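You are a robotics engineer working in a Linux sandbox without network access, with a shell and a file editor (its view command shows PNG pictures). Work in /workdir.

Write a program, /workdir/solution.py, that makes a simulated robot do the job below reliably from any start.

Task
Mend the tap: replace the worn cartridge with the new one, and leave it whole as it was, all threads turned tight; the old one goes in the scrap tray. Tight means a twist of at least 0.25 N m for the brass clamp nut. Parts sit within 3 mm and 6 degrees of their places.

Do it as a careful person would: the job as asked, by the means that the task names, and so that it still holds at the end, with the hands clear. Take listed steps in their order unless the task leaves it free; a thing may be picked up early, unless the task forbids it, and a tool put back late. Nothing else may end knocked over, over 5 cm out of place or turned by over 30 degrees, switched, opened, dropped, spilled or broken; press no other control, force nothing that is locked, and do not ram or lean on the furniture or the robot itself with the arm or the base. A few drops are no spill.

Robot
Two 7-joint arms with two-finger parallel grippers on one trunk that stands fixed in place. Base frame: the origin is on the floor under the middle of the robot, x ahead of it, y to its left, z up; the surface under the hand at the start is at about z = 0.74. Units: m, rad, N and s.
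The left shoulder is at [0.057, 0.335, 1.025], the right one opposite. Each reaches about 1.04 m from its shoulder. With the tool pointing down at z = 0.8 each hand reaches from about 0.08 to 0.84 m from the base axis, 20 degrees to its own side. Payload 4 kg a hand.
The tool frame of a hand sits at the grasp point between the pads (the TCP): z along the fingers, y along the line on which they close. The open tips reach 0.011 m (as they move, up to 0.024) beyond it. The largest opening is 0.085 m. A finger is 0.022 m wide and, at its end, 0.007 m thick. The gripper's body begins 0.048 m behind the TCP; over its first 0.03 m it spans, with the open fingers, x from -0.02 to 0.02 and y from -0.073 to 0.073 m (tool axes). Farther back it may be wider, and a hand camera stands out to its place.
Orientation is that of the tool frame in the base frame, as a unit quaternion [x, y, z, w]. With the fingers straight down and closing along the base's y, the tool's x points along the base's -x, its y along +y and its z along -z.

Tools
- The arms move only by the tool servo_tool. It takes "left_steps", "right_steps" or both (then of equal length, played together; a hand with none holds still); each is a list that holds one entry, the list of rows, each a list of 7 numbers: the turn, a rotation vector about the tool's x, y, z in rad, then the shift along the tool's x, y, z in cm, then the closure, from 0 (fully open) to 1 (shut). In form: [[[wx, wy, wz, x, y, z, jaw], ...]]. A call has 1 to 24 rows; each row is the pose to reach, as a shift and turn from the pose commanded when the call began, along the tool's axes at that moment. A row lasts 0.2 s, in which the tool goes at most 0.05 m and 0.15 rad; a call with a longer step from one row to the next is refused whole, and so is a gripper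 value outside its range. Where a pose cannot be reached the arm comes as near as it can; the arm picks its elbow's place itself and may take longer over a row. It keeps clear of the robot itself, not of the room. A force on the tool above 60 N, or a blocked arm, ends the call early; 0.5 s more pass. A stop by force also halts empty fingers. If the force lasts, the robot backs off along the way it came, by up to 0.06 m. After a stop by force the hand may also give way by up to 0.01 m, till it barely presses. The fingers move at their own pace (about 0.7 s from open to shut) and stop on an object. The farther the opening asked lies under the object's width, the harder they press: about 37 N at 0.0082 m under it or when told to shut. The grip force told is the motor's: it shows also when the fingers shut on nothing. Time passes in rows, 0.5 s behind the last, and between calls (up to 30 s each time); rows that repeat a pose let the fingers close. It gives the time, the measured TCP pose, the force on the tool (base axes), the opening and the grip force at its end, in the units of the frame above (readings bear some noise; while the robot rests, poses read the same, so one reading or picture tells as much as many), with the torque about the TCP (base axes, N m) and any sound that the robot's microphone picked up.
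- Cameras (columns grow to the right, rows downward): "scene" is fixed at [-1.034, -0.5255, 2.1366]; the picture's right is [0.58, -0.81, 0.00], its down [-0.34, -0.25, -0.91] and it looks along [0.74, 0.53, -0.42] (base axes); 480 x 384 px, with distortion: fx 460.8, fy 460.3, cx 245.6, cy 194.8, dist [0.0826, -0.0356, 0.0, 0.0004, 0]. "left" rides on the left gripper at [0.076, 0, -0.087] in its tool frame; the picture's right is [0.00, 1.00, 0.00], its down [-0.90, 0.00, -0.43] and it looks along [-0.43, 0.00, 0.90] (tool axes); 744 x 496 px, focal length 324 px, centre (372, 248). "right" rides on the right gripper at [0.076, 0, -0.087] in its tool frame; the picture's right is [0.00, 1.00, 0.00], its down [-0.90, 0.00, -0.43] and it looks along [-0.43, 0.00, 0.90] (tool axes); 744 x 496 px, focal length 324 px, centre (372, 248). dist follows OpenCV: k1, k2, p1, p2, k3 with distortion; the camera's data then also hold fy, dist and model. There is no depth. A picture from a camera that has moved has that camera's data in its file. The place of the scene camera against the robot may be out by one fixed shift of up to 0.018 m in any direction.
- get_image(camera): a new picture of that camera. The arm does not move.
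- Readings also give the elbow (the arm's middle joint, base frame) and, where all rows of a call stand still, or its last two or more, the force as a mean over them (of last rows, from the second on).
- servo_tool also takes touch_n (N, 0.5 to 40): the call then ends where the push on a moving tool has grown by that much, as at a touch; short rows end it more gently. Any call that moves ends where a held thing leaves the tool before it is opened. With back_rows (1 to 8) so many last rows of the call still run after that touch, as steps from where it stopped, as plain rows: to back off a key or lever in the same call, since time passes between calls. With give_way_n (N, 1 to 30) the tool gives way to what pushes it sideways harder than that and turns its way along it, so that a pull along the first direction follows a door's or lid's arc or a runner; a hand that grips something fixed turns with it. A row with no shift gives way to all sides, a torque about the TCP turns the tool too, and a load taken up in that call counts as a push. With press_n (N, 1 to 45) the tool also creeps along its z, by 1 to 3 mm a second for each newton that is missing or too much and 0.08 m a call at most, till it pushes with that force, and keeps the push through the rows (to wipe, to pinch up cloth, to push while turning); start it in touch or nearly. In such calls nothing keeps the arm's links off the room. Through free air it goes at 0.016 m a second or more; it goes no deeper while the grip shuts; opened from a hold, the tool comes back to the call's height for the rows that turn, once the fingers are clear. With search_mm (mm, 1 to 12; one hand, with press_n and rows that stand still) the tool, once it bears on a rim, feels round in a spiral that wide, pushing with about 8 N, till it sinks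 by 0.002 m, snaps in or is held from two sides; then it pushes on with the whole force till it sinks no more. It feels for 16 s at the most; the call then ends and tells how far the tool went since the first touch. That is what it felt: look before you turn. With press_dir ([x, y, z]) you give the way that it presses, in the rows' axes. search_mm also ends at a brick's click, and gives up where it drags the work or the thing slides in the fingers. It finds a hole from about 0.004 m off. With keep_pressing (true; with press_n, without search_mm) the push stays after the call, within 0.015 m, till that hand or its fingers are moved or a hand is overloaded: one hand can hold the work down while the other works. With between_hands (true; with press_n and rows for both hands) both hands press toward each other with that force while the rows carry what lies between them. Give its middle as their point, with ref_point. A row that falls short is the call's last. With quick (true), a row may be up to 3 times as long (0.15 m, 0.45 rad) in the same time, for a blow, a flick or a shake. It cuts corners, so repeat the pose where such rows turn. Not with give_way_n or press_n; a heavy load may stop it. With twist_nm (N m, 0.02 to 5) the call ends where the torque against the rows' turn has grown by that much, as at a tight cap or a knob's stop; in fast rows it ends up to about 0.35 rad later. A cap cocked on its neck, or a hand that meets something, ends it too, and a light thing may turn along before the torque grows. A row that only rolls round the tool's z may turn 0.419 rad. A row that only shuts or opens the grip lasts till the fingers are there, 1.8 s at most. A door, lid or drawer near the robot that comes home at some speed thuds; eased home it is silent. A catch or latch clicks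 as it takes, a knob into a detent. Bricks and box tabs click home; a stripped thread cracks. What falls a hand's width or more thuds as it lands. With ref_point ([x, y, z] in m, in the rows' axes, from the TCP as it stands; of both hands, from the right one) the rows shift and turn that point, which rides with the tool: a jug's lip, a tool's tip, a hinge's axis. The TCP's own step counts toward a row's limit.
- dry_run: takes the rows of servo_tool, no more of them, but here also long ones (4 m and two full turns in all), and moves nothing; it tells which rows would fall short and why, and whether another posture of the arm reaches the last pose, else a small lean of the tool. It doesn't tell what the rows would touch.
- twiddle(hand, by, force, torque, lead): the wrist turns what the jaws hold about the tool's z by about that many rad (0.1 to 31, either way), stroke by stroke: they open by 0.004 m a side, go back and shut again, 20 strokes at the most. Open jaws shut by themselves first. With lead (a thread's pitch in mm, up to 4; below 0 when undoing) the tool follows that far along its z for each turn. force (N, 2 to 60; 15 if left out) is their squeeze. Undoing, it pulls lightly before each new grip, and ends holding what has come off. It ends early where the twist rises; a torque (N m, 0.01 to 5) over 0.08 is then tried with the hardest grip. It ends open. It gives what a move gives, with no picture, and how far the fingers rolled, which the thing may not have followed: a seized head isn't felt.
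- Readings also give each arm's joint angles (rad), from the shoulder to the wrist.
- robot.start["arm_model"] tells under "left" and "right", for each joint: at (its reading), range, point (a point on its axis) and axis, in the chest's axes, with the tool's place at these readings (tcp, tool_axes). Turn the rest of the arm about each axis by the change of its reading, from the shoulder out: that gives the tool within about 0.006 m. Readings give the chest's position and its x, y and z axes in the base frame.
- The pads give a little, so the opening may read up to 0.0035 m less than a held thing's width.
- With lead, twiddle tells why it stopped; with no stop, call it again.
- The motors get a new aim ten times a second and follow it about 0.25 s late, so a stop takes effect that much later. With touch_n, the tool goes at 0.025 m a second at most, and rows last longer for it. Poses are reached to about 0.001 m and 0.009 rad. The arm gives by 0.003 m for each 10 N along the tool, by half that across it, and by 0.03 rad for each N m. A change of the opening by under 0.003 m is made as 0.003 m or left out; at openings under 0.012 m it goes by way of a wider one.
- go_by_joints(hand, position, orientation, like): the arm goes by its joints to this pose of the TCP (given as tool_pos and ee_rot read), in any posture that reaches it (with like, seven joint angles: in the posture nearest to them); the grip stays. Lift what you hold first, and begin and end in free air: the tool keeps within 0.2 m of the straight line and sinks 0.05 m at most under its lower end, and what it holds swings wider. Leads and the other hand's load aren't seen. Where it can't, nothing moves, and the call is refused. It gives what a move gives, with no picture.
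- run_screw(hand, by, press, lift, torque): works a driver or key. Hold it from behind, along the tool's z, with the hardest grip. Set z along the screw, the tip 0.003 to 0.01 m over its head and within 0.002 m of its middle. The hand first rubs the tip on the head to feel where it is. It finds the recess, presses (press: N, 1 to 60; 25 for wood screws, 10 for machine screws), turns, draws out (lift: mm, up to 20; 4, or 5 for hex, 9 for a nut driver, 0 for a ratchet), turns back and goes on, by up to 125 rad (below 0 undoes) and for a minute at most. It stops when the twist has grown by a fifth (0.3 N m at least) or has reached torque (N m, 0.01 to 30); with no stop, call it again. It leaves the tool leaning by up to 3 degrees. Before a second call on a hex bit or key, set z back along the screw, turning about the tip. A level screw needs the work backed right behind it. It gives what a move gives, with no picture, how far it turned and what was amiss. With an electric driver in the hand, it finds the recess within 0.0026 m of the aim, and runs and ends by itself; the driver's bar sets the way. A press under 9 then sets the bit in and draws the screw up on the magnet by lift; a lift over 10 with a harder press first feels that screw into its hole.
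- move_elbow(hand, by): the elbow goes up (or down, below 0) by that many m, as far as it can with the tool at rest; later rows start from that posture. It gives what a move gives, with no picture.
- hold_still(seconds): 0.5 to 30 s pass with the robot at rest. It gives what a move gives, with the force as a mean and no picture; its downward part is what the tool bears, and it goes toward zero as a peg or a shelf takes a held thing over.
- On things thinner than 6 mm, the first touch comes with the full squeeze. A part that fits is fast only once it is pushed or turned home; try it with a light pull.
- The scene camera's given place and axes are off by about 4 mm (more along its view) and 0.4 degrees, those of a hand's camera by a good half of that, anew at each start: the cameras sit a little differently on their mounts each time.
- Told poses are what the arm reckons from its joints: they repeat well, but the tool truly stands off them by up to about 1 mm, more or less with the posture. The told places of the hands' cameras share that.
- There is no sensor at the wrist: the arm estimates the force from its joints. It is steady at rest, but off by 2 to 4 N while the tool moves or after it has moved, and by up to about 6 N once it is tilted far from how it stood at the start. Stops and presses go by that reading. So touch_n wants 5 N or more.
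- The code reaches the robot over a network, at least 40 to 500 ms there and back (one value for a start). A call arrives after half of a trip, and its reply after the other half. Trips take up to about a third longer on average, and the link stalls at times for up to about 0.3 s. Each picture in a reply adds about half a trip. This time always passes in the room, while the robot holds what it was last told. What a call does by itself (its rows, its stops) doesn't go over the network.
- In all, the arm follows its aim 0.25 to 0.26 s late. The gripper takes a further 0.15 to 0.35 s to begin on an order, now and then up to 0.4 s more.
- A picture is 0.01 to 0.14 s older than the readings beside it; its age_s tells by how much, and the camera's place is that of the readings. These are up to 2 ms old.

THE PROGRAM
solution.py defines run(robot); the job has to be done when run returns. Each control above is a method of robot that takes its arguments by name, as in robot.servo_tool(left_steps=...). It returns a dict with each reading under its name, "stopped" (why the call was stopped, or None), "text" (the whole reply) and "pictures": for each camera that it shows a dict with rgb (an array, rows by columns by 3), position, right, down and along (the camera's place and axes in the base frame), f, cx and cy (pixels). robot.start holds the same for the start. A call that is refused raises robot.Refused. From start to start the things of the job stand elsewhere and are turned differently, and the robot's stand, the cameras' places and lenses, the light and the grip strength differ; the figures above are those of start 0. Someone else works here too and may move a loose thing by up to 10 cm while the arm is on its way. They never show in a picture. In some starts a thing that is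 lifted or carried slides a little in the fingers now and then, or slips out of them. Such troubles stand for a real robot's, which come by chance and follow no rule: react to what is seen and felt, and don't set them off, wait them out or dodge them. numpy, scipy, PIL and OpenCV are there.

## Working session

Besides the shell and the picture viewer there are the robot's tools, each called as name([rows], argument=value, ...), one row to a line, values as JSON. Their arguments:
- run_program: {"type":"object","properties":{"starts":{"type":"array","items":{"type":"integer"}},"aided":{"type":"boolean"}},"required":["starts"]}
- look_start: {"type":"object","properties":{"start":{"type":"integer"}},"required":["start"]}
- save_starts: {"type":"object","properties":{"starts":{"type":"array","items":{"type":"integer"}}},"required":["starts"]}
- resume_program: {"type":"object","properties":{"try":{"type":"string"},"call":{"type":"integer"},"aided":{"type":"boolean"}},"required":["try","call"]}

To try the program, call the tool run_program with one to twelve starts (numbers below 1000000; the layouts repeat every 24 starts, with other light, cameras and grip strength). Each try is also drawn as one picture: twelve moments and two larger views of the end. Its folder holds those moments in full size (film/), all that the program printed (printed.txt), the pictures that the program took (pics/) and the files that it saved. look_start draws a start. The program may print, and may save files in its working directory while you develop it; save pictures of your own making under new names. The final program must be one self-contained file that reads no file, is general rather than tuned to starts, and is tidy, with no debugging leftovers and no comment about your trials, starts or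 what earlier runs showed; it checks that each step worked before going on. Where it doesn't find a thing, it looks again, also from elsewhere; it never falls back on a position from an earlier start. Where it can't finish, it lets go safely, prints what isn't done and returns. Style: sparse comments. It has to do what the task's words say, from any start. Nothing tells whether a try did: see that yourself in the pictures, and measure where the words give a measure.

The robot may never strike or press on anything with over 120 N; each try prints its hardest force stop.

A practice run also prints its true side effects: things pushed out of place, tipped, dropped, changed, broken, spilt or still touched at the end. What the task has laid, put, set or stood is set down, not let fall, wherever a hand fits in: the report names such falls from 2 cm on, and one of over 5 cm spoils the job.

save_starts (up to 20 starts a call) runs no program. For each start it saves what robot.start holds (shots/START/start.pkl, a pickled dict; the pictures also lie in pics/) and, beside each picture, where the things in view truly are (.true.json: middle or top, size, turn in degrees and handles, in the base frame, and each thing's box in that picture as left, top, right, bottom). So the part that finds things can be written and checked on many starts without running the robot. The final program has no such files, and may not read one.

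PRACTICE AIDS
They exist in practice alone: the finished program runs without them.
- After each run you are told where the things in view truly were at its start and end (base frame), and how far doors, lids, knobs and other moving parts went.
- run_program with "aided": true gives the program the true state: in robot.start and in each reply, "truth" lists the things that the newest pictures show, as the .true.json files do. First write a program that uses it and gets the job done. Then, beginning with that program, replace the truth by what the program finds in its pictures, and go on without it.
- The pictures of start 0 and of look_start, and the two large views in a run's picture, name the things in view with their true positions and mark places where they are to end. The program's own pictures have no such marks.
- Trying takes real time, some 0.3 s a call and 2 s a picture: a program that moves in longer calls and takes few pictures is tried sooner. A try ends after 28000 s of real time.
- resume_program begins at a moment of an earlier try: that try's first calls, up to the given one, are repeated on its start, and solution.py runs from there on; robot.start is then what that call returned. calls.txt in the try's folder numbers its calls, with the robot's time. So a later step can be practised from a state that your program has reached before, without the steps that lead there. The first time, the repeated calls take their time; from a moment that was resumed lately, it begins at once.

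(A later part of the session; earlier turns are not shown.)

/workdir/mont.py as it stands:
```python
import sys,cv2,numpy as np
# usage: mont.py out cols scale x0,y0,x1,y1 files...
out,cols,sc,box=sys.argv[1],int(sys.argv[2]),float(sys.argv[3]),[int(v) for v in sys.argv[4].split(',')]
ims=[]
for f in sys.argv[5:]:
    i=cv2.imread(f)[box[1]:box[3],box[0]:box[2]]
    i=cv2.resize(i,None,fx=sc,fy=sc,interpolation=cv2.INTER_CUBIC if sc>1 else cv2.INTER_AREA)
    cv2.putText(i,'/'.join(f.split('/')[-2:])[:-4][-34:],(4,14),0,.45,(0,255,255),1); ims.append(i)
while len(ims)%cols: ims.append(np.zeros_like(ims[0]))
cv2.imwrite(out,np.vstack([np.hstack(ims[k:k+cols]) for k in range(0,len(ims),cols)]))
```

run_program(starts=[3,4,5,6,7,8,9,10,11,12,13,14], aided=true)

```text
start 3: the program ran to its end; ended at 23 s after 10 calls; force stops 0; side effects: none; picture: runs/029_start3/film.png
truly, at the start (base frame, m): new cartridge middle [0.608, 0.054, 0.777], turned -75.0 degrees; chrome shroud middle [0.695, 0.15, 0.87], turned -90.0 degrees; tap lever middle [0.656, 0.15, 0.908], turned -90.0 degrees; hot and cold button middle [0.695, 0.15, 0.92], turned -90.0 degrees; scrap tray top [0.494, 0.024, 0.744], turned 114.0 degrees; scrap tray middle [0.494, 0.024, 0.754], turned 114.0 degrees
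truly, at the end (base frame, m): new cartridge middle [0.608, 0.054, 0.777], turned -75.0 degrees; chrome shroud middle [0.695, 0.15, 0.87], turned -90.0 degrees; tap lever middle [0.656, 0.15, 0.908], turned -90.0 degrees; hot and cold button middle [0.695, 0.15, 0.92], turned -90.0 degrees; scrap tray top [0.494, 0.024, 0.744], turned 114.0 degrees; tap leaflet middle [0.881, 0.358, 0.873], turned -76.0 degrees; scrap tray middle [0.494, 0.024, 0.754], turned 114.0 degrees
Could not find the tap: out of reach

start 4: the program crashed; ended at 14 s after 6 calls; force stops 0; side effects: none; picture: runs/029_start4/film.png
truly, at the start (base frame, m): new cartridge middle [0.55, -0.072, 0.777], turned 67.0 degrees; chrome shroud middle [0.645, 0.1, 0.87], turned -90.0 degrees; tap lever middle [0.606, 0.1, 0.908], turned -90.0 degrees; hot and cold button middle [0.645, 0.1, 0.92], turned -90.0 degrees; scrap tray top [0.727, -0.144, 0.744], turned -51.0 degrees
truly, at the end (base frame, m): new cartridge middle [0.55, -0.072, 0.777], turned 67.0 degrees; chrome shroud middle [0.645, 0.1, 0.87], turned -90.0 degrees; tap lever middle [0.606, 0.1, 0.908], turned -90.0 degrees; hot and cold button middle [0.645, 0.1, 0.92], turned -90.0 degrees; scrap tray top [0.727, -0.144, 0.744], turned -51.0 degrees
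Traceback (most recent call last):
  File "solution.py", line 856, in run
    step(); break
    ~~~~^^
  File "solution.py", line 710, in look_around
    self.eyes.survey(self, pictures)
    ~~~~~~~~~~~~~~~~^^^^^^^^^^^^^^^^
  File "solution.py", line 823, in survey
    t = tget('tray'); job.tray = Block(np.array(t['centre'][:2]), TRAY_RIM, 0, np.radians(t['yaw']), (0.065, 0.05))
                                                ~^^^^^^^^^^
TypeError: 'NoneType' object is not subscriptable

start 5: the program crashed; ended at 15 s after 6 calls; force stops 0; side effects: none; picture: runs/029_start5/film.png
truly, at the start (base frame, m): new cartridge middle [0.615, 0.031, 0.777], turned 174.0 degrees; chrome shroud middle [0.645, 0.2, 0.87], turned -90.0 degrees; tap lever middle [0.606, 0.2, 0.908], turned -90.0 degrees; hot and cold button middle [0.645, 0.2, 0.92], turned -90.0 degrees; scrap tray top [0.723, -0.121, 0.744], turned -52.0 degrees
truly, at the end (base frame, m): new cartridge middle [0.615, 0.031, 0.777], turned 174.0 degrees; chrome shroud middle [0.645, 0.2, 0.87], turned -90.0 degrees; tap lever middle [0.606, 0.2, 0.908], turned -90.0 degrees; hot and cold button middle [0.645, 0.2, 0.92], turned -90.0 degrees; scrap tray top [0.723, -0.121, 0.744], turned -52.0 degrees
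Traceback (most recent call last):
  File "solution.py", line 856, in run
    step(); break
    ~~~~^^
  File "solution.py", line 710, in look_around
    self.eyes.survey(self, pictures)
    ~~~~~~~~~~~~~~~~^^^^^^^^^^^^^^^^
  File "solution.py", line 823, in survey
    t = tget('tray'); job.tray = Block(np.array(t['centre'][:2]), TRAY_RIM, 0, np.radians(t['yaw']), (0.065, 0.05))
                                                ~^^^^^^^^^^
TypeError: 'NoneType' object is not subscriptable

start 6: the program ran to its end; ended at 534 s after 284 calls; force stops 0; side effects: none; picture: runs/029_start6/film.png
truly, at the start (base frame, m): new cartridge middle [0.78, 0.204, 0.777], turned 133.0 degrees; chrome shroud middle [0.645, 0.25, 0.87], turned -90.0 degrees; tap lever middle [0.606, 0.25, 0.908], turned -90.0 degrees; hot and cold button middle [0.645, 0.25, 0.92], turned -90.0 degrees; scrap tray top [0.528, 0.077, 0.744], turned 116.0 degrees; scrap tray middle [0.528, 0.077, 0.754], turned 116.0 degrees
truly, at the end (base frame, m): chrome shroud middle [0.645, 0.25, 0.87], turned -89.0 degrees; tap lever middle [0.606, 0.25, 0.908], turned -90.0 degrees; hot and cold button middle [0.645, 0.25, 0.92], turned -90.0 degrees; worn cartridge middle [0.529, 0.077, 0.781], turned -118.0 degrees; scrap tray top [0.528, 0.077, 0.744], turned 116.0 degrees
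nut 0.14031747228046854 [np.float64(0.01), np.float64(-0.1), np.float64(-0.06), np.float64(-0.27), np.float64(-0.3), np.float64(-0.17)]
done

start 7: the program crashed; ended at 14 s after 6 calls; force stops 0; side effects: none; picture: runs/029_start7/film.png
truly, at the start (base frame, m): new cartridge middle [0.6, 0.126, 0.777], turned -129.0 degrees; chrome shroud middle [0.695, 0.25, 0.87], turned -90.0 degrees; tap lever middle [0.656, 0.25, 0.908], turned -90.0 degrees; hot and cold button middle [0.695, 0.25, 0.92], turned -90.0 degrees; scrap tray top [0.812, 0.022, 0.744], turned -56.0 degrees
truly, at the end (base frame, m): new cartridge middle [0.6, 0.126, 0.777], turned -129.0 degrees; chrome shroud middle [0.695, 0.25, 0.87], turned -90.0 degrees; tap lever middle [0.656, 0.25, 0.908], turned -90.0 degrees; hot and cold button middle [0.695, 0.25, 0.92], turned -90.0 degrees; scrap tray top [0.812, 0.022, 0.744], turned -56.0 degrees
Traceback (most recent call last):
  File "solution.py", line 856, in run
    step(); break
    ~~~~^^
  File "solution.py", line 710, in look_around
    self.eyes.survey(self, pictures)
    ~~~~~~~~~~~~~~~~^^^^^^^^^^^^^^^^
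  File "solution.py", line 823, in survey
    t = tget('tray'); job.tray = Block(np.array(t['centre'][:2]), TRAY_RIM, 0, np.radians(t['yaw']), (0.065, 0.05))
                                                ~^^^^^^^^^^
TypeError: 'NoneType' object is not subscriptable

start 8: the program crashed; ended at 14 s after 6 calls; force stops 0; side effects: none; picture: runs/029_start8/film.png
truly, at the start (base frame, m): new cartridge middle [0.724, -0.058, 0.777], turned 179.0 degrees; chrome shroud middle [0.695, 0.1, 0.87], turned -90.0 degrees; tap lever middle [0.656, 0.1, 0.908], turned -90.0 degrees; hot and cold button middle [0.695, 0.1, 0.92], turned -90.0 degrees; scrap tray top [0.859, -0.137, 0.744], turned -125.0 degrees
truly, at the end (base frame, m): new cartridge middle [0.724, -0.058, 0.777], turned 179.0 degrees; chrome shroud middle [0.695, 0.1, 0.87], turned -90.0 degrees; tap lever middle [0.656, 0.1, 0.908], turned -90.0 degrees; hot and cold button middle [0.695, 0.1, 0.92], turned -90.0 degrees; scrap tray top [0.859, -0.137, 0.744], turned -125.0 degrees
Traceback (most recent call last):
  File "solution.py", line 856, in run
    step(); break
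    ~~~~^^
  File "solution.py", line 710, in look_around
    self.eyes.survey(self, pictures)
    ~~~~~~~~~~~~~~~~^^^^^^^^^^^^^^^^
  File "solution.py", line 823, in survey
    t = tget('tray'); job.tray = Block(np.array(t['centre'][:2]), TRAY_RIM, 0, np.radians(t['yaw']), (0.065, 0.05))
                                                ~^^^^^^^^^^
TypeError: 'NoneType' object is not subscriptable

start 9: the program crashed; ended at 13 s after 6 calls; force stops 0; side effects: none; picture: runs/029_start9/film.png
truly, at the start (base frame, m): new cartridge middle [0.632, 0.002, 0.777], turned -37.0 degrees; chrome shroud middle [0.645, 0.15, 0.87], turned -90.0 degrees; tap lever middle [0.606, 0.15, 0.908], turned -90.0 degrees; hot and cold button middle [0.645, 0.15, 0.92], turned -90.0 degrees; scrap tray top [0.774, -0.014, 0.744], turned -43.0 degrees
truly, at the end (base frame, m): new cartridge middle [0.632, 0.002, 0.777], turned -37.0 degrees; chrome shroud middle [0.645, 0.15, 0.87], turned -90.0 degrees; tap lever middle [0.606, 0.15, 0.908], turned -90.0 degrees; hot and cold button middle [0.645, 0.15, 0.92], turned -90.0 degrees; scrap tray top [0.774, -0.014, 0.744], turned -43.0 degrees
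Traceback (most recent call last):
  File "solution.py", line 856, in run
    step(); break
    ~~~~^^
  File "solution.py", line 710, in look_around
    self.eyes.survey(self, pictures)
    ~~~~~~~~~~~~~~~~^^^^^^^^^^^^^^^^
  File "solution.py", line 823, in survey
    t = tget('tray'); job.tray = Block(np.array(t['centre'][:2]), TRAY_RIM, 0, np.radians(t['yaw']), (0.065, 0.05))
                                                ~^^^^^^^^^^
TypeError: 'NoneType' object is not subscriptable

start 10: the program crashed; ended at 13 s after 6 calls; force stops 0; side effects: none; picture: runs/029_start10/film.png
truly, at the start (base frame, m): new cartridge middle [0.582, -0.196, 0.777], turned -72.0 degrees; chrome shroud middle [0.645, 0.05, 0.87], turned -90.0 degrees; tap lever middle [0.606, 0.05, 0.908], turned -90.0 degrees; hot and cold button middle [0.645, 0.05, 0.92], turned -90.0 degrees; scrap tray top [0.783, -0.072, 0.744], turned 80.0 degrees
truly, at the end (base frame, m): new cartridge middle [0.582, -0.196, 0.777], turned -72.0 degrees; chrome shroud middle [0.645, 0.05, 0.87], turned -90.0 degrees; tap lever middle [0.606, 0.05, 0.908], turned -90.0 degrees; hot and cold button middle [0.645, 0.05, 0.92], turned -90.0 degrees; scrap tray top [0.783, -0.072, 0.744], turned 80.0 degrees
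Traceback (most recent call last):
  File "solution.py", line 856, in run
    step(); break
    ~~~~^^
  File "solution.py", line 710, in look_around
    self.eyes.survey(self, pictures)
    ~~~~~~~~~~~~~~~~^^^^^^^^^^^^^^^^
  File "solution.py", line 823, in survey
    t = tget('tray'); job.tray = Block(np.array(t['centre'][:2]), TRAY_RIM, 0, np.radians(t['yaw']), (0.065, 0.05))
                                                ~^^^^^^^^^^
TypeError: 'NoneType' object is not subscriptable

start 11: the program ran to its end; ended at 469 s after 273 calls; force stops 0; side effects: none; picture: runs/029_start11/film.png
truly, at the start (base frame, m): new cartridge middle [0.457, -0.135, 0.777], turned -127.0 degrees; chrome shroud middle [0.555, -0.1, 0.87], turned 90.0 degrees; tap lever middle [0.594, -0.1, 0.908], turned 90.0 degrees; hot and cold button middle [0.555, -0.1, 0.92], turned 90.0 degrees; scrap tray top [0.65, 0.119, 0.744], turned 43.0 degrees; tap leaflet middle [0.411, -0.428, 0.873], turned 74.0 degrees; scrap tray middle [0.65, 0.119, 0.754], turned 43.0 degrees
truly, at the end (base frame, m): brass clamp nut middle [0.555, -0.1, 0.87], turned 103.0 degrees; chrome shroud middle [0.555, -0.1, 0.87], turned 90.0 degrees; tap lever middle [0.594, -0.1, 0.908], turned 90.0 degrees; worn cartridge middle [0.65, 0.119, 0.781], turned 70.0 degrees; scrap tray top [0.65, 0.119, 0.744], turned 43.0 degrees; tap leaflet middle [0.411, -0.427, 0.873], turned 74.0 degrees
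nut 0.2970914235171698 [np.float64(0.29), np.float64(0.16), np.float64(0.11), np.float64(0.19), np.float64(0.06), np.float64(0.1), np.float64(0.09)]
done

start 12: the program crashed; ended at 15 s after 6 calls; force stops 0; side effects: none; picture: runs/029_start12/film.png
truly, at the start (base frame, m): new cartridge middle [0.521, 0.185, 0.777], turned 129.0 degrees; chrome shroud middle [0.695, 0.15, 0.87], turned -90.0 degrees; tap lever middle [0.656, 0.15, 0.908], turned -90.0 degrees; hot and cold button middle [0.695, 0.15, 0.92], turned -90.0 degrees; scrap tray top [0.67, -0.069, 0.744], turned 168.0 degrees
truly, at the end (base frame, m): new cartridge middle [0.521, 0.185, 0.777], turned 129.0 degrees; chrome shroud middle [0.695, 0.15, 0.87], turned -90.0 degrees; tap lever middle [0.656, 0.15, 0.908], turned -90.0 degrees; hot and cold button middle [0.695, 0.15, 0.92], turned -90.0 degrees; scrap tray top [0.67, -0.069, 0.744], turned 168.0 degrees
Traceback (most recent call last):
  File "solution.py", line 856, in run
    step(); break
    ~~~~^^
  File "solution.py", line 710, in look_around
    self.eyes.survey(self, pictures)
    ~~~~~~~~~~~~~~~~^^^^^^^^^^^^^^^^
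  File "solution.py", line 823, in survey
    t = tget('tray'); job.tray = Block(np.array(t['centre'][:2]), TRAY_RIM, 0, np.radians(t['yaw']), (0.065, 0.05))
                                                ~^^^^^^^^^^
TypeError: 'NoneType' object is not subscriptable

start 13: the program ran to its end; ended at 194 s after 112 calls; force stops 0; side effects: none; picture: runs/029_start13/film.png
truly, at the start (base frame, m): new cartridge middle [0.461, -0.069, 0.777], turned 91.0 degrees; chrome shroud middle [0.555, -0.1, 0.87], turned 90.0 degrees; tap lever middle [0.594, -0.1, 0.908], turned 90.0 degrees; hot and cold button middle [0.555, -0.1, 0.92], turned 90.0 degrees; scrap tray top [0.511, 0.11, 0.744], turned -49.0 degrees; tap leaflet middle [0.325, -0.278, 0.873], turned 90.0 degrees; scrap tray middle [0.511, 0.11, 0.754], turned -49.0 degrees
truly, at the end (base frame, m): new cartridge middle [0.461, -0.069, 0.777], turned 91.0 degrees; red thrust ring middle [0.48, -0.21, 0.742], turned 90.0 degrees; brass clamp nut middle [0.589, -0.351, 0.754], turned 11.0 degrees; chrome shroud middle [0.41, 0.02, 0.76], turned 90.0 degrees; tap lever middle [0.589, -0.251, 0.758], turned 90.0 degrees; hot and cold button middle [0.55, -0.251, 0.77], turned 90.0 degrees; worn cartridge middle [0.554, -0.101, 0.877], turned 90.0 degrees; scrap tray top [0.511, 0.11, 0.744], turned -49.0 degrees; scrap tray middle [0.511, 0.11, 0.754], turned -49.0 degrees; tap leaflet middle [0.325, -0.278, 0.873], turned 90.0 degrees
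Could not scrap the worn cartridge: the worn cartridge left the fingers

start 14: the program crashed; ended at 14 s after 6 calls; force stops 0; side effects: none; picture: runs/029_start14/film.png
truly, at the start (base frame, m): new cartridge middle [0.559, -0.057, 0.777], turned 154.0 degrees; chrome shroud middle [0.695, 0.1, 0.87], turned -90.0 degrees; tap lever middle [0.656, 0.1, 0.908], turned -90.0 degrees; hot and cold button middle [0.695, 0.1, 0.92], turned -90.0 degrees; scrap tray top [0.604, -0.217, 0.744], turned -82.0 degrees
truly, at the end (base frame, m): new cartridge middle [0.559, -0.057, 0.777], turned 154.0 degrees; chrome shroud middle [0.695, 0.1, 0.87], turned -90.0 degrees; tap lever middle [0.656, 0.1, 0.908], turned -90.0 degrees; hot and cold button middle [0.695, 0.1, 0.92], turned -90.0 degrees; scrap tray top [0.604, -0.217, 0.744], turned -82.0 degrees
Traceback (most recent call last):
  File "solution.py", line 856, in run
    step(); break
    ~~~~^^
  File "solution.py", line 710, in look_around
    self.eyes.survey(self, pictures)
    ~~~~~~~~~~~~~~~~^^^^^^^^^^^^^^^^
  File "solution.py", line 823, in survey
    t = tget('tray'); job.tray = Block(np.array(t['centre'][:2]), TRAY_RIM, 0, np.radians(t['yaw']), (0.065, 0.05))
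                                                ~^^^^^^^^^^
TypeError: 'NoneType' object is not subscriptable
```

```bash
cd /workdir; tail -14 runs/029_start3/log.txt | cut -c1-140; echo; awk '/== scrap/,0' runs/029_start13/log.txt | head -14 | cut -c1-150; grep -H "\*\*" runs/029*/log.txt | cut -c1-170
```

```text
| lever 656 150 z890 y-90 t0
|button 695 150 z914 y-90 t0
|p tray 494 24 z740 y114 t0
16 ound/use/withdraw/travel r 379.2 -419.9 1160.8 f-0.002 F -0 -1 -1 T-0.01 w85.0 g0 e0.0  
20 dule>/look_around/travel l 684.6 153.5 971.0 f-1.402 F -1 1 -1 T-0.03 w85.0 g0 e0.9  left hand out of reach, approached as fa 
!! Could not find the tap: out of reach
23 _main/_run_code/<module> l 684.6 153.5 971.2 f-1.402 F -1 1 -1 T-0.02 w85.0 g0 e0.9  
   pic p02 run None
|tridge 608 54 z740 y-75 t0
|shroud 695 150 z850 y-90 t0
| lever 656 150 z890 y-90 t0
|button 695 150 z914 y-90 t0
|p tray 494 24 z740 y114 t0
|eaflet 881 358 z740 y-76 t0

== scrap the worn cartridge
186 tap/over/over_tap/travel r 555.1 -99.2 938.8 f0.000 F -1 -0 -1 T0.0 w42.1 g0 e0.0  
   pic p13 over over
189 orn/grip_on_tap/lower_to r 555.2 -99.8 897.3 f0.000 F -1 1 0 T0.06 w42.1 g0 e0.0  
190 ose/close_on/set_opening r 555.3 -99.4 897.3 f0.000 F -1 2 1 T0.07 w22.8 g45 e0.0  
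   pic p14 close gripped
192 scrap_worn/draw_out r 555.3 -100.0 936.4 f-0.000 F -1 0 -0 T-0.06 w9.9 g0 e0.0 the held thing left the tool;  |tridge 554 -101 z840 y90 t1
!! Could not scrap the worn cartridge: the worn cartridge left the fingers
194 _main/_run_code/<module> r 555.3 -100.0 936.3 f0.000 F -1 1 1 T-0.09 w9.9 g0 e0.0  |tridge 554 -101 z840 y90 t1
   pic p15 run None
|tridge 461 -69 z740 y91 t0
|shroud 410 20 z740 y90 t0
| lever 589 -251 z740 y90 t0
|button 550 -251 z764 y90 t0
runs/029_start6/log.txt:   ** changed |eaflet 834 517 z740 y-80 t0 -> |eaflet 838 519 z740 y-79 t0
```

```bash
cd /workdir; python mont.py v/a.png 2 1 0,0,744,496 runs/029_start8/p00.png runs/029_start8/p01.png runs/029_start13/p01.png $(ls runs/029_start13/p*.png | tail -1)
```

```text
(no output)
```

View /workdir/v/a.png

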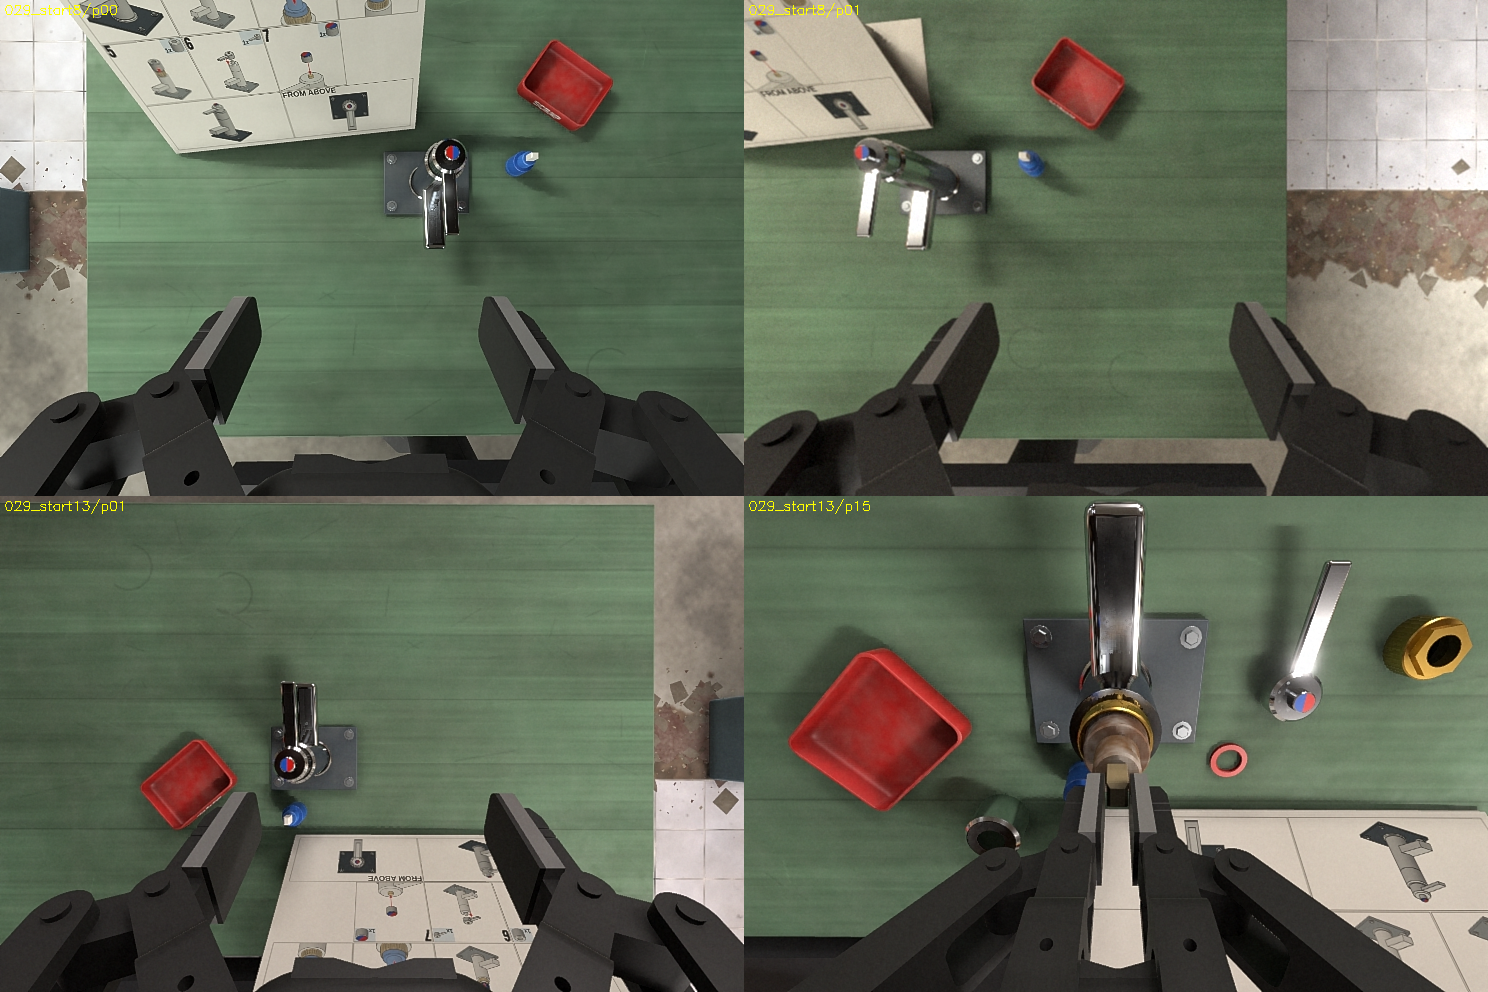

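```bash
cd /workdir; grep -B7 -A3 "\*\*" runs/029_start6/log.txt | cut -c1-150; head -5 runs/029_start3/log.txt | cut -c1-150; python - <<'EOF'
import pickle
for n in (6,):
    m=pickle.load(open(f'runs/029_start{n}/p00.pkl','rb')); print(m['truth'].keys())
    m=pickle.load(open(f'runs/029_start{n}/p01.pkl','rb')); print(m['truth'].keys())
EOF
awk '/== fit the nut/,/== fit the shroud/' runs/029_start6/log.txt | grep  "turn_nut\|tighten\|lower_to" | cut -c1-150 | sed -n '2,30p'
```

```text
   refine [0.78  0.204] |tridge 780 204 z740 y133 t0
237 fetch/shift/pick l 779.0 204.3 850.2 f0.000 F 1 2 1 T-0.2 w56.4 g0 e0.0  
241 shift/pick/lower_to l 779.1 204.2 780.3 f0.000 F -1 2 0 T-0.11 w56.4 g0 e0.0  
242 ose/close_on/set_opening l 778.8 203.9 780.2 f-0.000 F -1 2 0 T-0.1 w34.7 g51 e0.0  
   pic p16 close gripped
244 shift/pick/lift l 778.3 204.0 804.9 f-0.000 F 1 1 1 T-0.39 w34.7 g25 e0.0  |tridge 780 203 z764 y133 t1
246 ch/shift/set_down/travel l 749.0 369.2 798.4 f0.052 F -2 1 1 T-0.19 w34.7 g51 e0.0  |tridge 750 369 z758 y136 t0
   ** changed |eaflet 834 517 z740 y-80 t0 -> |eaflet 838 519 z740 y-79 t0
248 shift/set_down/lower_to l 749.2 370.2 780.6 f0.052 F -2 1 2 T-0.17 w34.7 g50 e0.0 TOUCH |tridge 751 370 z740 y136 t0
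250 ift/set_down/set_opening l 749.2 370.2 780.5 f0.052 F -2 1 2 T-0.17 w56.1 g0 e0.0  
251 shift/set_down/lift l 748.4 370.2 850.5 f0.052 F -2 2 -0 T-0.3 w56.1 g0 e0.0  
== find the tap
5 dule>/look_around/travel l 509.7 210.4 1193.3 f-0.813 F 1 0 0 T-0.02 w85.0 g0 e0.2  
7 dule>/look_around/travel l 549.8 199.7 1199.9 f0.006 F 0 -0 1 T0.09 w85.0 g0 e0.1  
   pic p00 look_around None
11 dule>/look_around/travel r 523.3 -178.1 1164.3 f0.814 F -2 1 -0 T-0.15 w85.0 g0 e0.0  
dict_keys(['new cartridge', 'chrome shroud', 'tap lever', 'hot and cold button', 'scrap tray'])
dict_keys(['new cartridge', 'chrome shroud', 'tap lever', 'hot and cold button'])
322 it_nut/slide_on/lower_to l 644.8 250.1 886.1 f1.162 F -2 3 6 T0.09 w47.9 g51 e0.2  |mp nut 645 250 z860 y-73 t0
327 module>/fit_nut/turn_nut l 644.7 250.3 885.6 f-1.439 F -3 2 9 T0.01 w47.9 g51 e0.3  |mp nut 645 250 z860 y138 t0
345 module>/fit_nut/turn_nut l 644.8 250.0 886.2 f-1.436 F -0 0 4 T-0.1 w48.5 g50 e0.3  |mp nut 645 250 z859 y-11 t0
362 module>/fit_nut/turn_nut l 644.9 250.3 885.1 f-1.439 F -0 2 5 T-0.06 w47.5 g51 e0.3  |mp nut 645 250 z859 y-160 t0
377 module>/fit_nut/turn_nut l 644.8 250.1 884.8 f-1.439 F 2 2 3 T-0.27 w48.5 g51 e0.3  |mp nut 645 250 z858 y51 t0
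393 module>/fit_nut/turn_nut l 644.7 250.3 884.6 f-1.439 F -2 1 6 T-0.3 w47.9 g51 e0.3  |mp nut 645 250 z857 y-97 t0
409 module>/fit_nut/turn_nut l 644.8 250.3 883.4 f-1.439 F -2 3 5 T-0.17 w47.9 g50 e0.2  |mp nut 645 250 z857 y114 t0
427 module>/fit_nut/turn_nut l 644.9 250.2 882.8 f-1.031 F 1 1 -0 T-0.08 w48.5 g51 e0.2 the torque grew by the amount  |mp nut 645 250 z856 y-11 t0
428 fit_nut/tighten l 644.9 250.2 882.8 f-1.077 F -2 2 1 T-0.02 w48.5 g51 e0.2  |mp nut 645 250 z856 y-14 t0
429 fit_nut/tighten l 644.9 250.3 882.8 f-1.127 F -1 1 1 T-0.13 w48.5 g51 e0.2  |mp nut 645 250 z856 y-17 t0
431 fit_nut/tighten l 644.9 250.3 882.8 f-1.175 F -0 0 0 T-0.17 w48.5 g51 e0.2  |mp nut 645 250 z856 y-19 t0
432 fit_nut/tighten l 644.9 250.3 882.8 f-1.223 F -0 2 -1 T-0.11 w48.5 g50 e0.2  |mp nut 645 250 z856 y-22 t0
434 fit_nut/tighten l 644.9 250.3 882.8 f-1.280 F 1 2 -1 T-0.08 w48.5 g51 e0.2  |mp nut 645 250 z856 y-25 t0
446 module>/fit_nut/turn_nut l 645.4 250.6 882.9 f0.512 F -0 2 0 T-0.38 w48.5 g51 e0.1 the torque grew by the amount  |mp nut 645 250 z856 y-60 t0
447 fit_nut/tighten l 645.4 250.6 882.9 f0.491 F -0 0 0 T0.29 w48.5 g50 e0.0  |mp nut 645 250 z856 y-60 t0
448 fit_nut/tighten l 645.4 250.6 882.9 f0.438 F -1 0 0 T0.27 w47.9 g51 e0.0  |mp nut 645 250 z856 y-60 t0
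450 fit_nut/tighten l 645.5 250.6 882.9 f0.380 F -1 1 1 T0.04 w47.9 g51 e0.0  |mp nut 645 250 z856 y-60 t0
451 fit_nut/tighten l 645.6 250.6 882.9 f0.340 F 0 0 1 T0.11 w47.5 g50 e0.0  |mp nut 645 250 z856 y-61 t0
453 fit_nut/tighten l 645.4 250.5 882.9 f0.295 F -0 1 1 T0.24 w47.5 g51 e0.0  |mp nut 645 250 z856 y-62 t0
454 fit_nut/tighten l 645.5 250.5 882.9 f0.244 F 0 -0 1 T0.56 w47.5 g50 e0.0  |mp nut 645 250 z856 y-64 t0
```

```bash
cd /workdir && ls && cat build.sh && cat src/1_base.py src/2_arm.py
```

```text
build.sh
layouts.py
lib0.py
mont.py
pics
runs
shots
solution.py
src
start0
v
#!/bin/bash
cd /workdir
case $1 in
 aid) cat src/1_base.py src/2_arm.py src/4_job.py src/aid.py > solution.py;;
esac
python -c "import ast;ast.parse(open('solution.py').read())"
"""Replaces the worn cartridge of a mixer tap, using the hand cameras and touch."""
from dataclasses import dataclass, field

import cv2
import numpy as np
from scipy.optimize import least_squares
from scipy.spatial.transform import Rotation

TABLE = 0.74
FULL_OPENING = 0.085
ARM_LENGTH = 0.735
WRIST_TO_TCP = 0.3095
UP = np.array([0.0, 0.0, 1.0])

# Heights above the table.
BODY_TOP = 0.124
STEM_TOP = 0.167
BUTTON_TOP = 0.185
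TRAY_FLOOR = 0.004
TRAY_RIM = 0.028

THREAD_LEAD = 0.0015 / (2 * np.pi)
THREAD_ANGLE = 6 * np.pi


class Failure(Exception):
    """A step did not work."""


class Lost(Failure):
    """The part is not in the fingers."""


@dataclass(frozen=True)
class Grasp:
    rise: float     # TCP above the part's foot
    width: float
    opening: float


@dataclass
class Part:
    name: str
    radius: float
    height: float
    seat: float     # its foot above the table when it is in the tap
    grasp: Grasp
    place: str = "tap"
    xy: np.ndarray = field(default_factory=lambda: np.zeros(2))
    yaw: float = 0.0
    facing: float = 0.0


NECK = Grasp(0.062, 0.023, 0.042)
BARREL = Grasp(0.038, 0.035, 0.056)
STEM = Grasp(0.0805, 0.009, 0.032)


def wrap(angle, period=2 * np.pi):
    return (angle + period / 2) % period - period / 2


def heading(angle):
    return np.array([np.cos(angle), np.sin(angle)])


def at(xy, height):
    return np.array([xy[0], xy[1], TABLE + height])


def frame(facing, lean=0.0):
    """Tool pointing down, its camera toward `facing`, its tips leaning that way by `lean`."""
    x = np.append(heading(facing) * np.cos(lean), np.sin(lean))
    z = np.append(heading(facing) * np.sin(lean), -np.cos(lean))
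    return Rotation.from_matrix(np.column_stack([x, np.cross(z, x), z]))


def tip_length(opening):
    """How far the finger tips reach beyond the TCP."""
    return np.sqrt(0.0569 ** 2 - (opening / 2 - 0.0064) ** 2) - 0.0333


def hand_points(opening):
    """Points on the hand's outline, in the tool frame."""
    half, tip = opening / 2, tip_length(opening)
    knuckle = 0.063 + 0.12 * opening
    slabs = [((-0.011, 0.011), (half, half + 0.007), (tip, tip - 0.015)),
             ((-0.013, 0.013), (half + 0.018,), (tip - 0.035,)),
             ((-0.02, 0.02), ((half + 0.018 + knuckle) / 2,), (-0.03,)),
             ((-0.02, 0.02), (0.03, knuckle), (-0.05, -0.08)),
             ((-0.057, 0.06, 0.08, 0.1), (0.0, 0.022), (-0.082, -0.12)),
             ((-0.045, 0.045, 0.085), (0.0, 0.045), (-0.15, -0.2))]
    return np.array([(x, side * y, z) for xs, ys, zs in slabs
                     for x in xs for y in ys for z in zs for side in (-1, 1)])


@dataclass
class Block:
    """An obstacle standing on the table: a rounded rectangle whose top may slope along its yaw."""
    xy: np.ndarray
    top: float
    radius: float = 0.0
    yaw: float = 0.0
    half: tuple = (0.0, 0.0)
    slope: float = 0.0

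    def local(self, points):
        along = heading(self.yaw)
        offset = points[..., :2] - self.xy
        return offset @ along, offset @ np.array([-along[1], along[0]])

    def distance(self, points):
        u, v = self.local(points)
        return np.hypot(np.maximum(abs(u) - self.half[0], 0),
                        np.maximum(abs(v) - self.half[1], 0)) - self.radius

    def height(self, points, margin=0.0):
        from_front = np.maximum(self.half[0] - self.local(points)[0] + margin, 0)
        return TABLE + (np.minimum(self.top, self.slope * from_front) if self.slope else self.top)

    def gap(self, points):
        above = (points[..., 2] - self.height(points)) / np.hypot(1, self.slope)
        return np.maximum(self.distance(points), above)


class Link:
    """The robot together with its newest readings."""

    def __init__(self, robot):
        self.robot = robot
        self.reading = robot.start

    def call(self, tool, **arguments):
        self.reading = getattr(self.robot, tool)(**arguments)
        return self.reading


class Arm:
    """Moves one hand through poses (position, facing, lean) given in the base frame."""

    def __init__(self, link, side):
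        self.link, self.side = link, side
        model = link.reading["arm_model"][side]
        self.shoulder = np.add(model["point"][1], link.reading["chest position"])
        self.command = (self.pos, self.rot)
        self.aim, self.lean = self.pos, 0.0
        self.opening = FULL_OPENING
        self.loaded = None
        self.sounds = ""

        roll = self.read("joint angles")[6] * np.sign(np.dot(model["axis"][6], self.rot.apply(UP)))
        x, y, _ = self.rot.apply([1, 0, 0])
        unwound = self.azimuth(self.pos) - roll
        self.facing = unwound + wrap(np.arctan2(y, x) - unwound)

    def read(self, name):
        return np.array(self.link.reading[f"{self.side}_{name}"])

    @property
    def pos(self):
        return self.read("tool_pos")

    @property
    def rot(self):
        return Rotation.from_quat(self.read("ee_rot"))

    @property
    def height(self):
        return self.pos[2] - TABLE

    @property
    def width(self):
        return float(self.read("width"))

    @property
    def push(self):
        return self.read("wrist_force")[2]

    @property
    def twist(self):
        return self.read("ft_torque")[2]

    def azimuth(self, point):
        return np.arctan2(point[1] - self.shoulder[1], point[0] - self.shoulder[0])

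    def roll(self, point, facing):
        """How far the wrist is turned from the middle of its range."""
        return wrap(facing - self.azimuth(point))

    def spare_reach(self, point, facing=0.0, lean=0.0):
        wrist = point - WRIST_TO_TCP * frame(facing, lean).apply(UP)
        return ARM_LENGTH - np.linalg.norm(wrist - self.shoulder, axis=-1)

    def play(self, poses, **options):
        """Runs through the poses and returns why the hand stopped early, or None."""
        self.sounds = ""
        while poses:
            chunk = poses[:20]
            origin, inverse = self.command[0], self.command[1].inv()
            rows = [[*(inverse * frame(facing, lean)).as_rotvec(), *inverse.apply(pos - origin) * 100,
                     1 - self.opening / FULL_OPENING] for pos, facing, lean in chunk]
            reply = self.link.call("servo_tool", **{f"{self.side}_steps": [np.array(rows).tolist()]}, **options)
            self.sounds += " ".join(line for line in reply["text"].splitlines() if line.startswith("heard"))
            stop = reply["stopped"] or ("out of reach" if "out of reach" in reply["text"] else None)
            if not stop:
                self.aim, self.facing, self.lean = chunk[-1]
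                self.command = (self.aim, frame(self.facing, self.lean))
                poses = poses[20:]
                continue
            reached = self.adopt_measured_pose(chunk)
            # Finger tips that come off a surface can be mistaken for a grip that is lost.
            if self.loaded or "held thing" not in stop:
                return stop
            poses = self.path(*poses[reached]) + poses[reached + 1:]
        return None

    def adopt_measured_pose(self, poses):
        """Carries on from where the hand really is; returns the index of the nearest pose."""
        nearest = int(np.argmin([np.linalg.norm(pos - self.pos) + 0.1 * (frame(*turn).inv() * self.rot).magnitude()
                                 for pos, *turn in poses]))
        _, facing, self.lean = poses[nearest]
        x, y, _ = self.rot.apply([1, 0, 0])
        self.aim, self.facing = self.pos, facing + wrap(np.arctan2(y, x) - facing)
        self.command = (self.pos, self.rot)
        return nearest

    def path(self, pos=None, facing=None, lean=None, step=0.04, turn=0.13):
        pos = self.aim if pos is None else pos
        facing = self.facing if facing is None else facing
        lean = self.lean if lean is None else lean
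        count = max(np.linalg.norm(pos - self.aim) / step,
                    np.hypot(facing - self.facing, lean - self.lean) / turn, 1)
        return [(self.aim + share * (pos - self.aim), self.facing + share * (facing - self.facing),
                 self.lean + share * (lean - self.lean))
                for share in np.linspace(0, 1, int(np.ceil(count)) + 1)[1:]]

    def move(self, pos=None, facing=None, lean=None, step=0.04, turn=0.13, rest=0, **options):
        poses = self.path(pos, facing, lean, step, turn)
        return self.play(poses + poses[-1:] * rest, **options)

    def trust_measurement(self, share):
        """In free air the measured pose tells what the arm is really being told."""
        pos, rot = self.command
        self.command = (pos + share * (self.pos - pos),
                        rot * Rotation.from_rotvec(share * (rot.inv() * self.rot).as_rotvec()))

    def settle(self):
        for _ in range(2):
            tilt = (self.rot.inv() * frame(self.facing, self.lean)).magnitude()
            if np.linalg.norm((self.pos - self.aim)[:2]) < 0.0009 and tilt < 0.01:
                break
            self.trust_measurement(0.5)
            self.move()

    def set_opening(self, opening):
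        if opening != self.opening:
            self.opening = opening
            self.move()

    def keep_elbow_up(self):
        if self.elbow_lean() > 0.33:
            self.link.call("move_elbow", hand=self.side, by=0.3)
            self.trust_measurement(0.5)

    def elbow_lean(self):
        """Sine of the angle by which the elbow has swung out of the upright plane."""
        wrist = self.pos - WRIST_TO_TCP * self.rot.apply(UP) - self.shoulder
        normal = np.cross(wrist, self.read("elbow") - self.shoulder)
        return abs(normal[2]) / np.linalg.norm(normal)

    def picture(self):
        return self.link.robot.get_image(camera=self.side)["pictures"][self.side]
```

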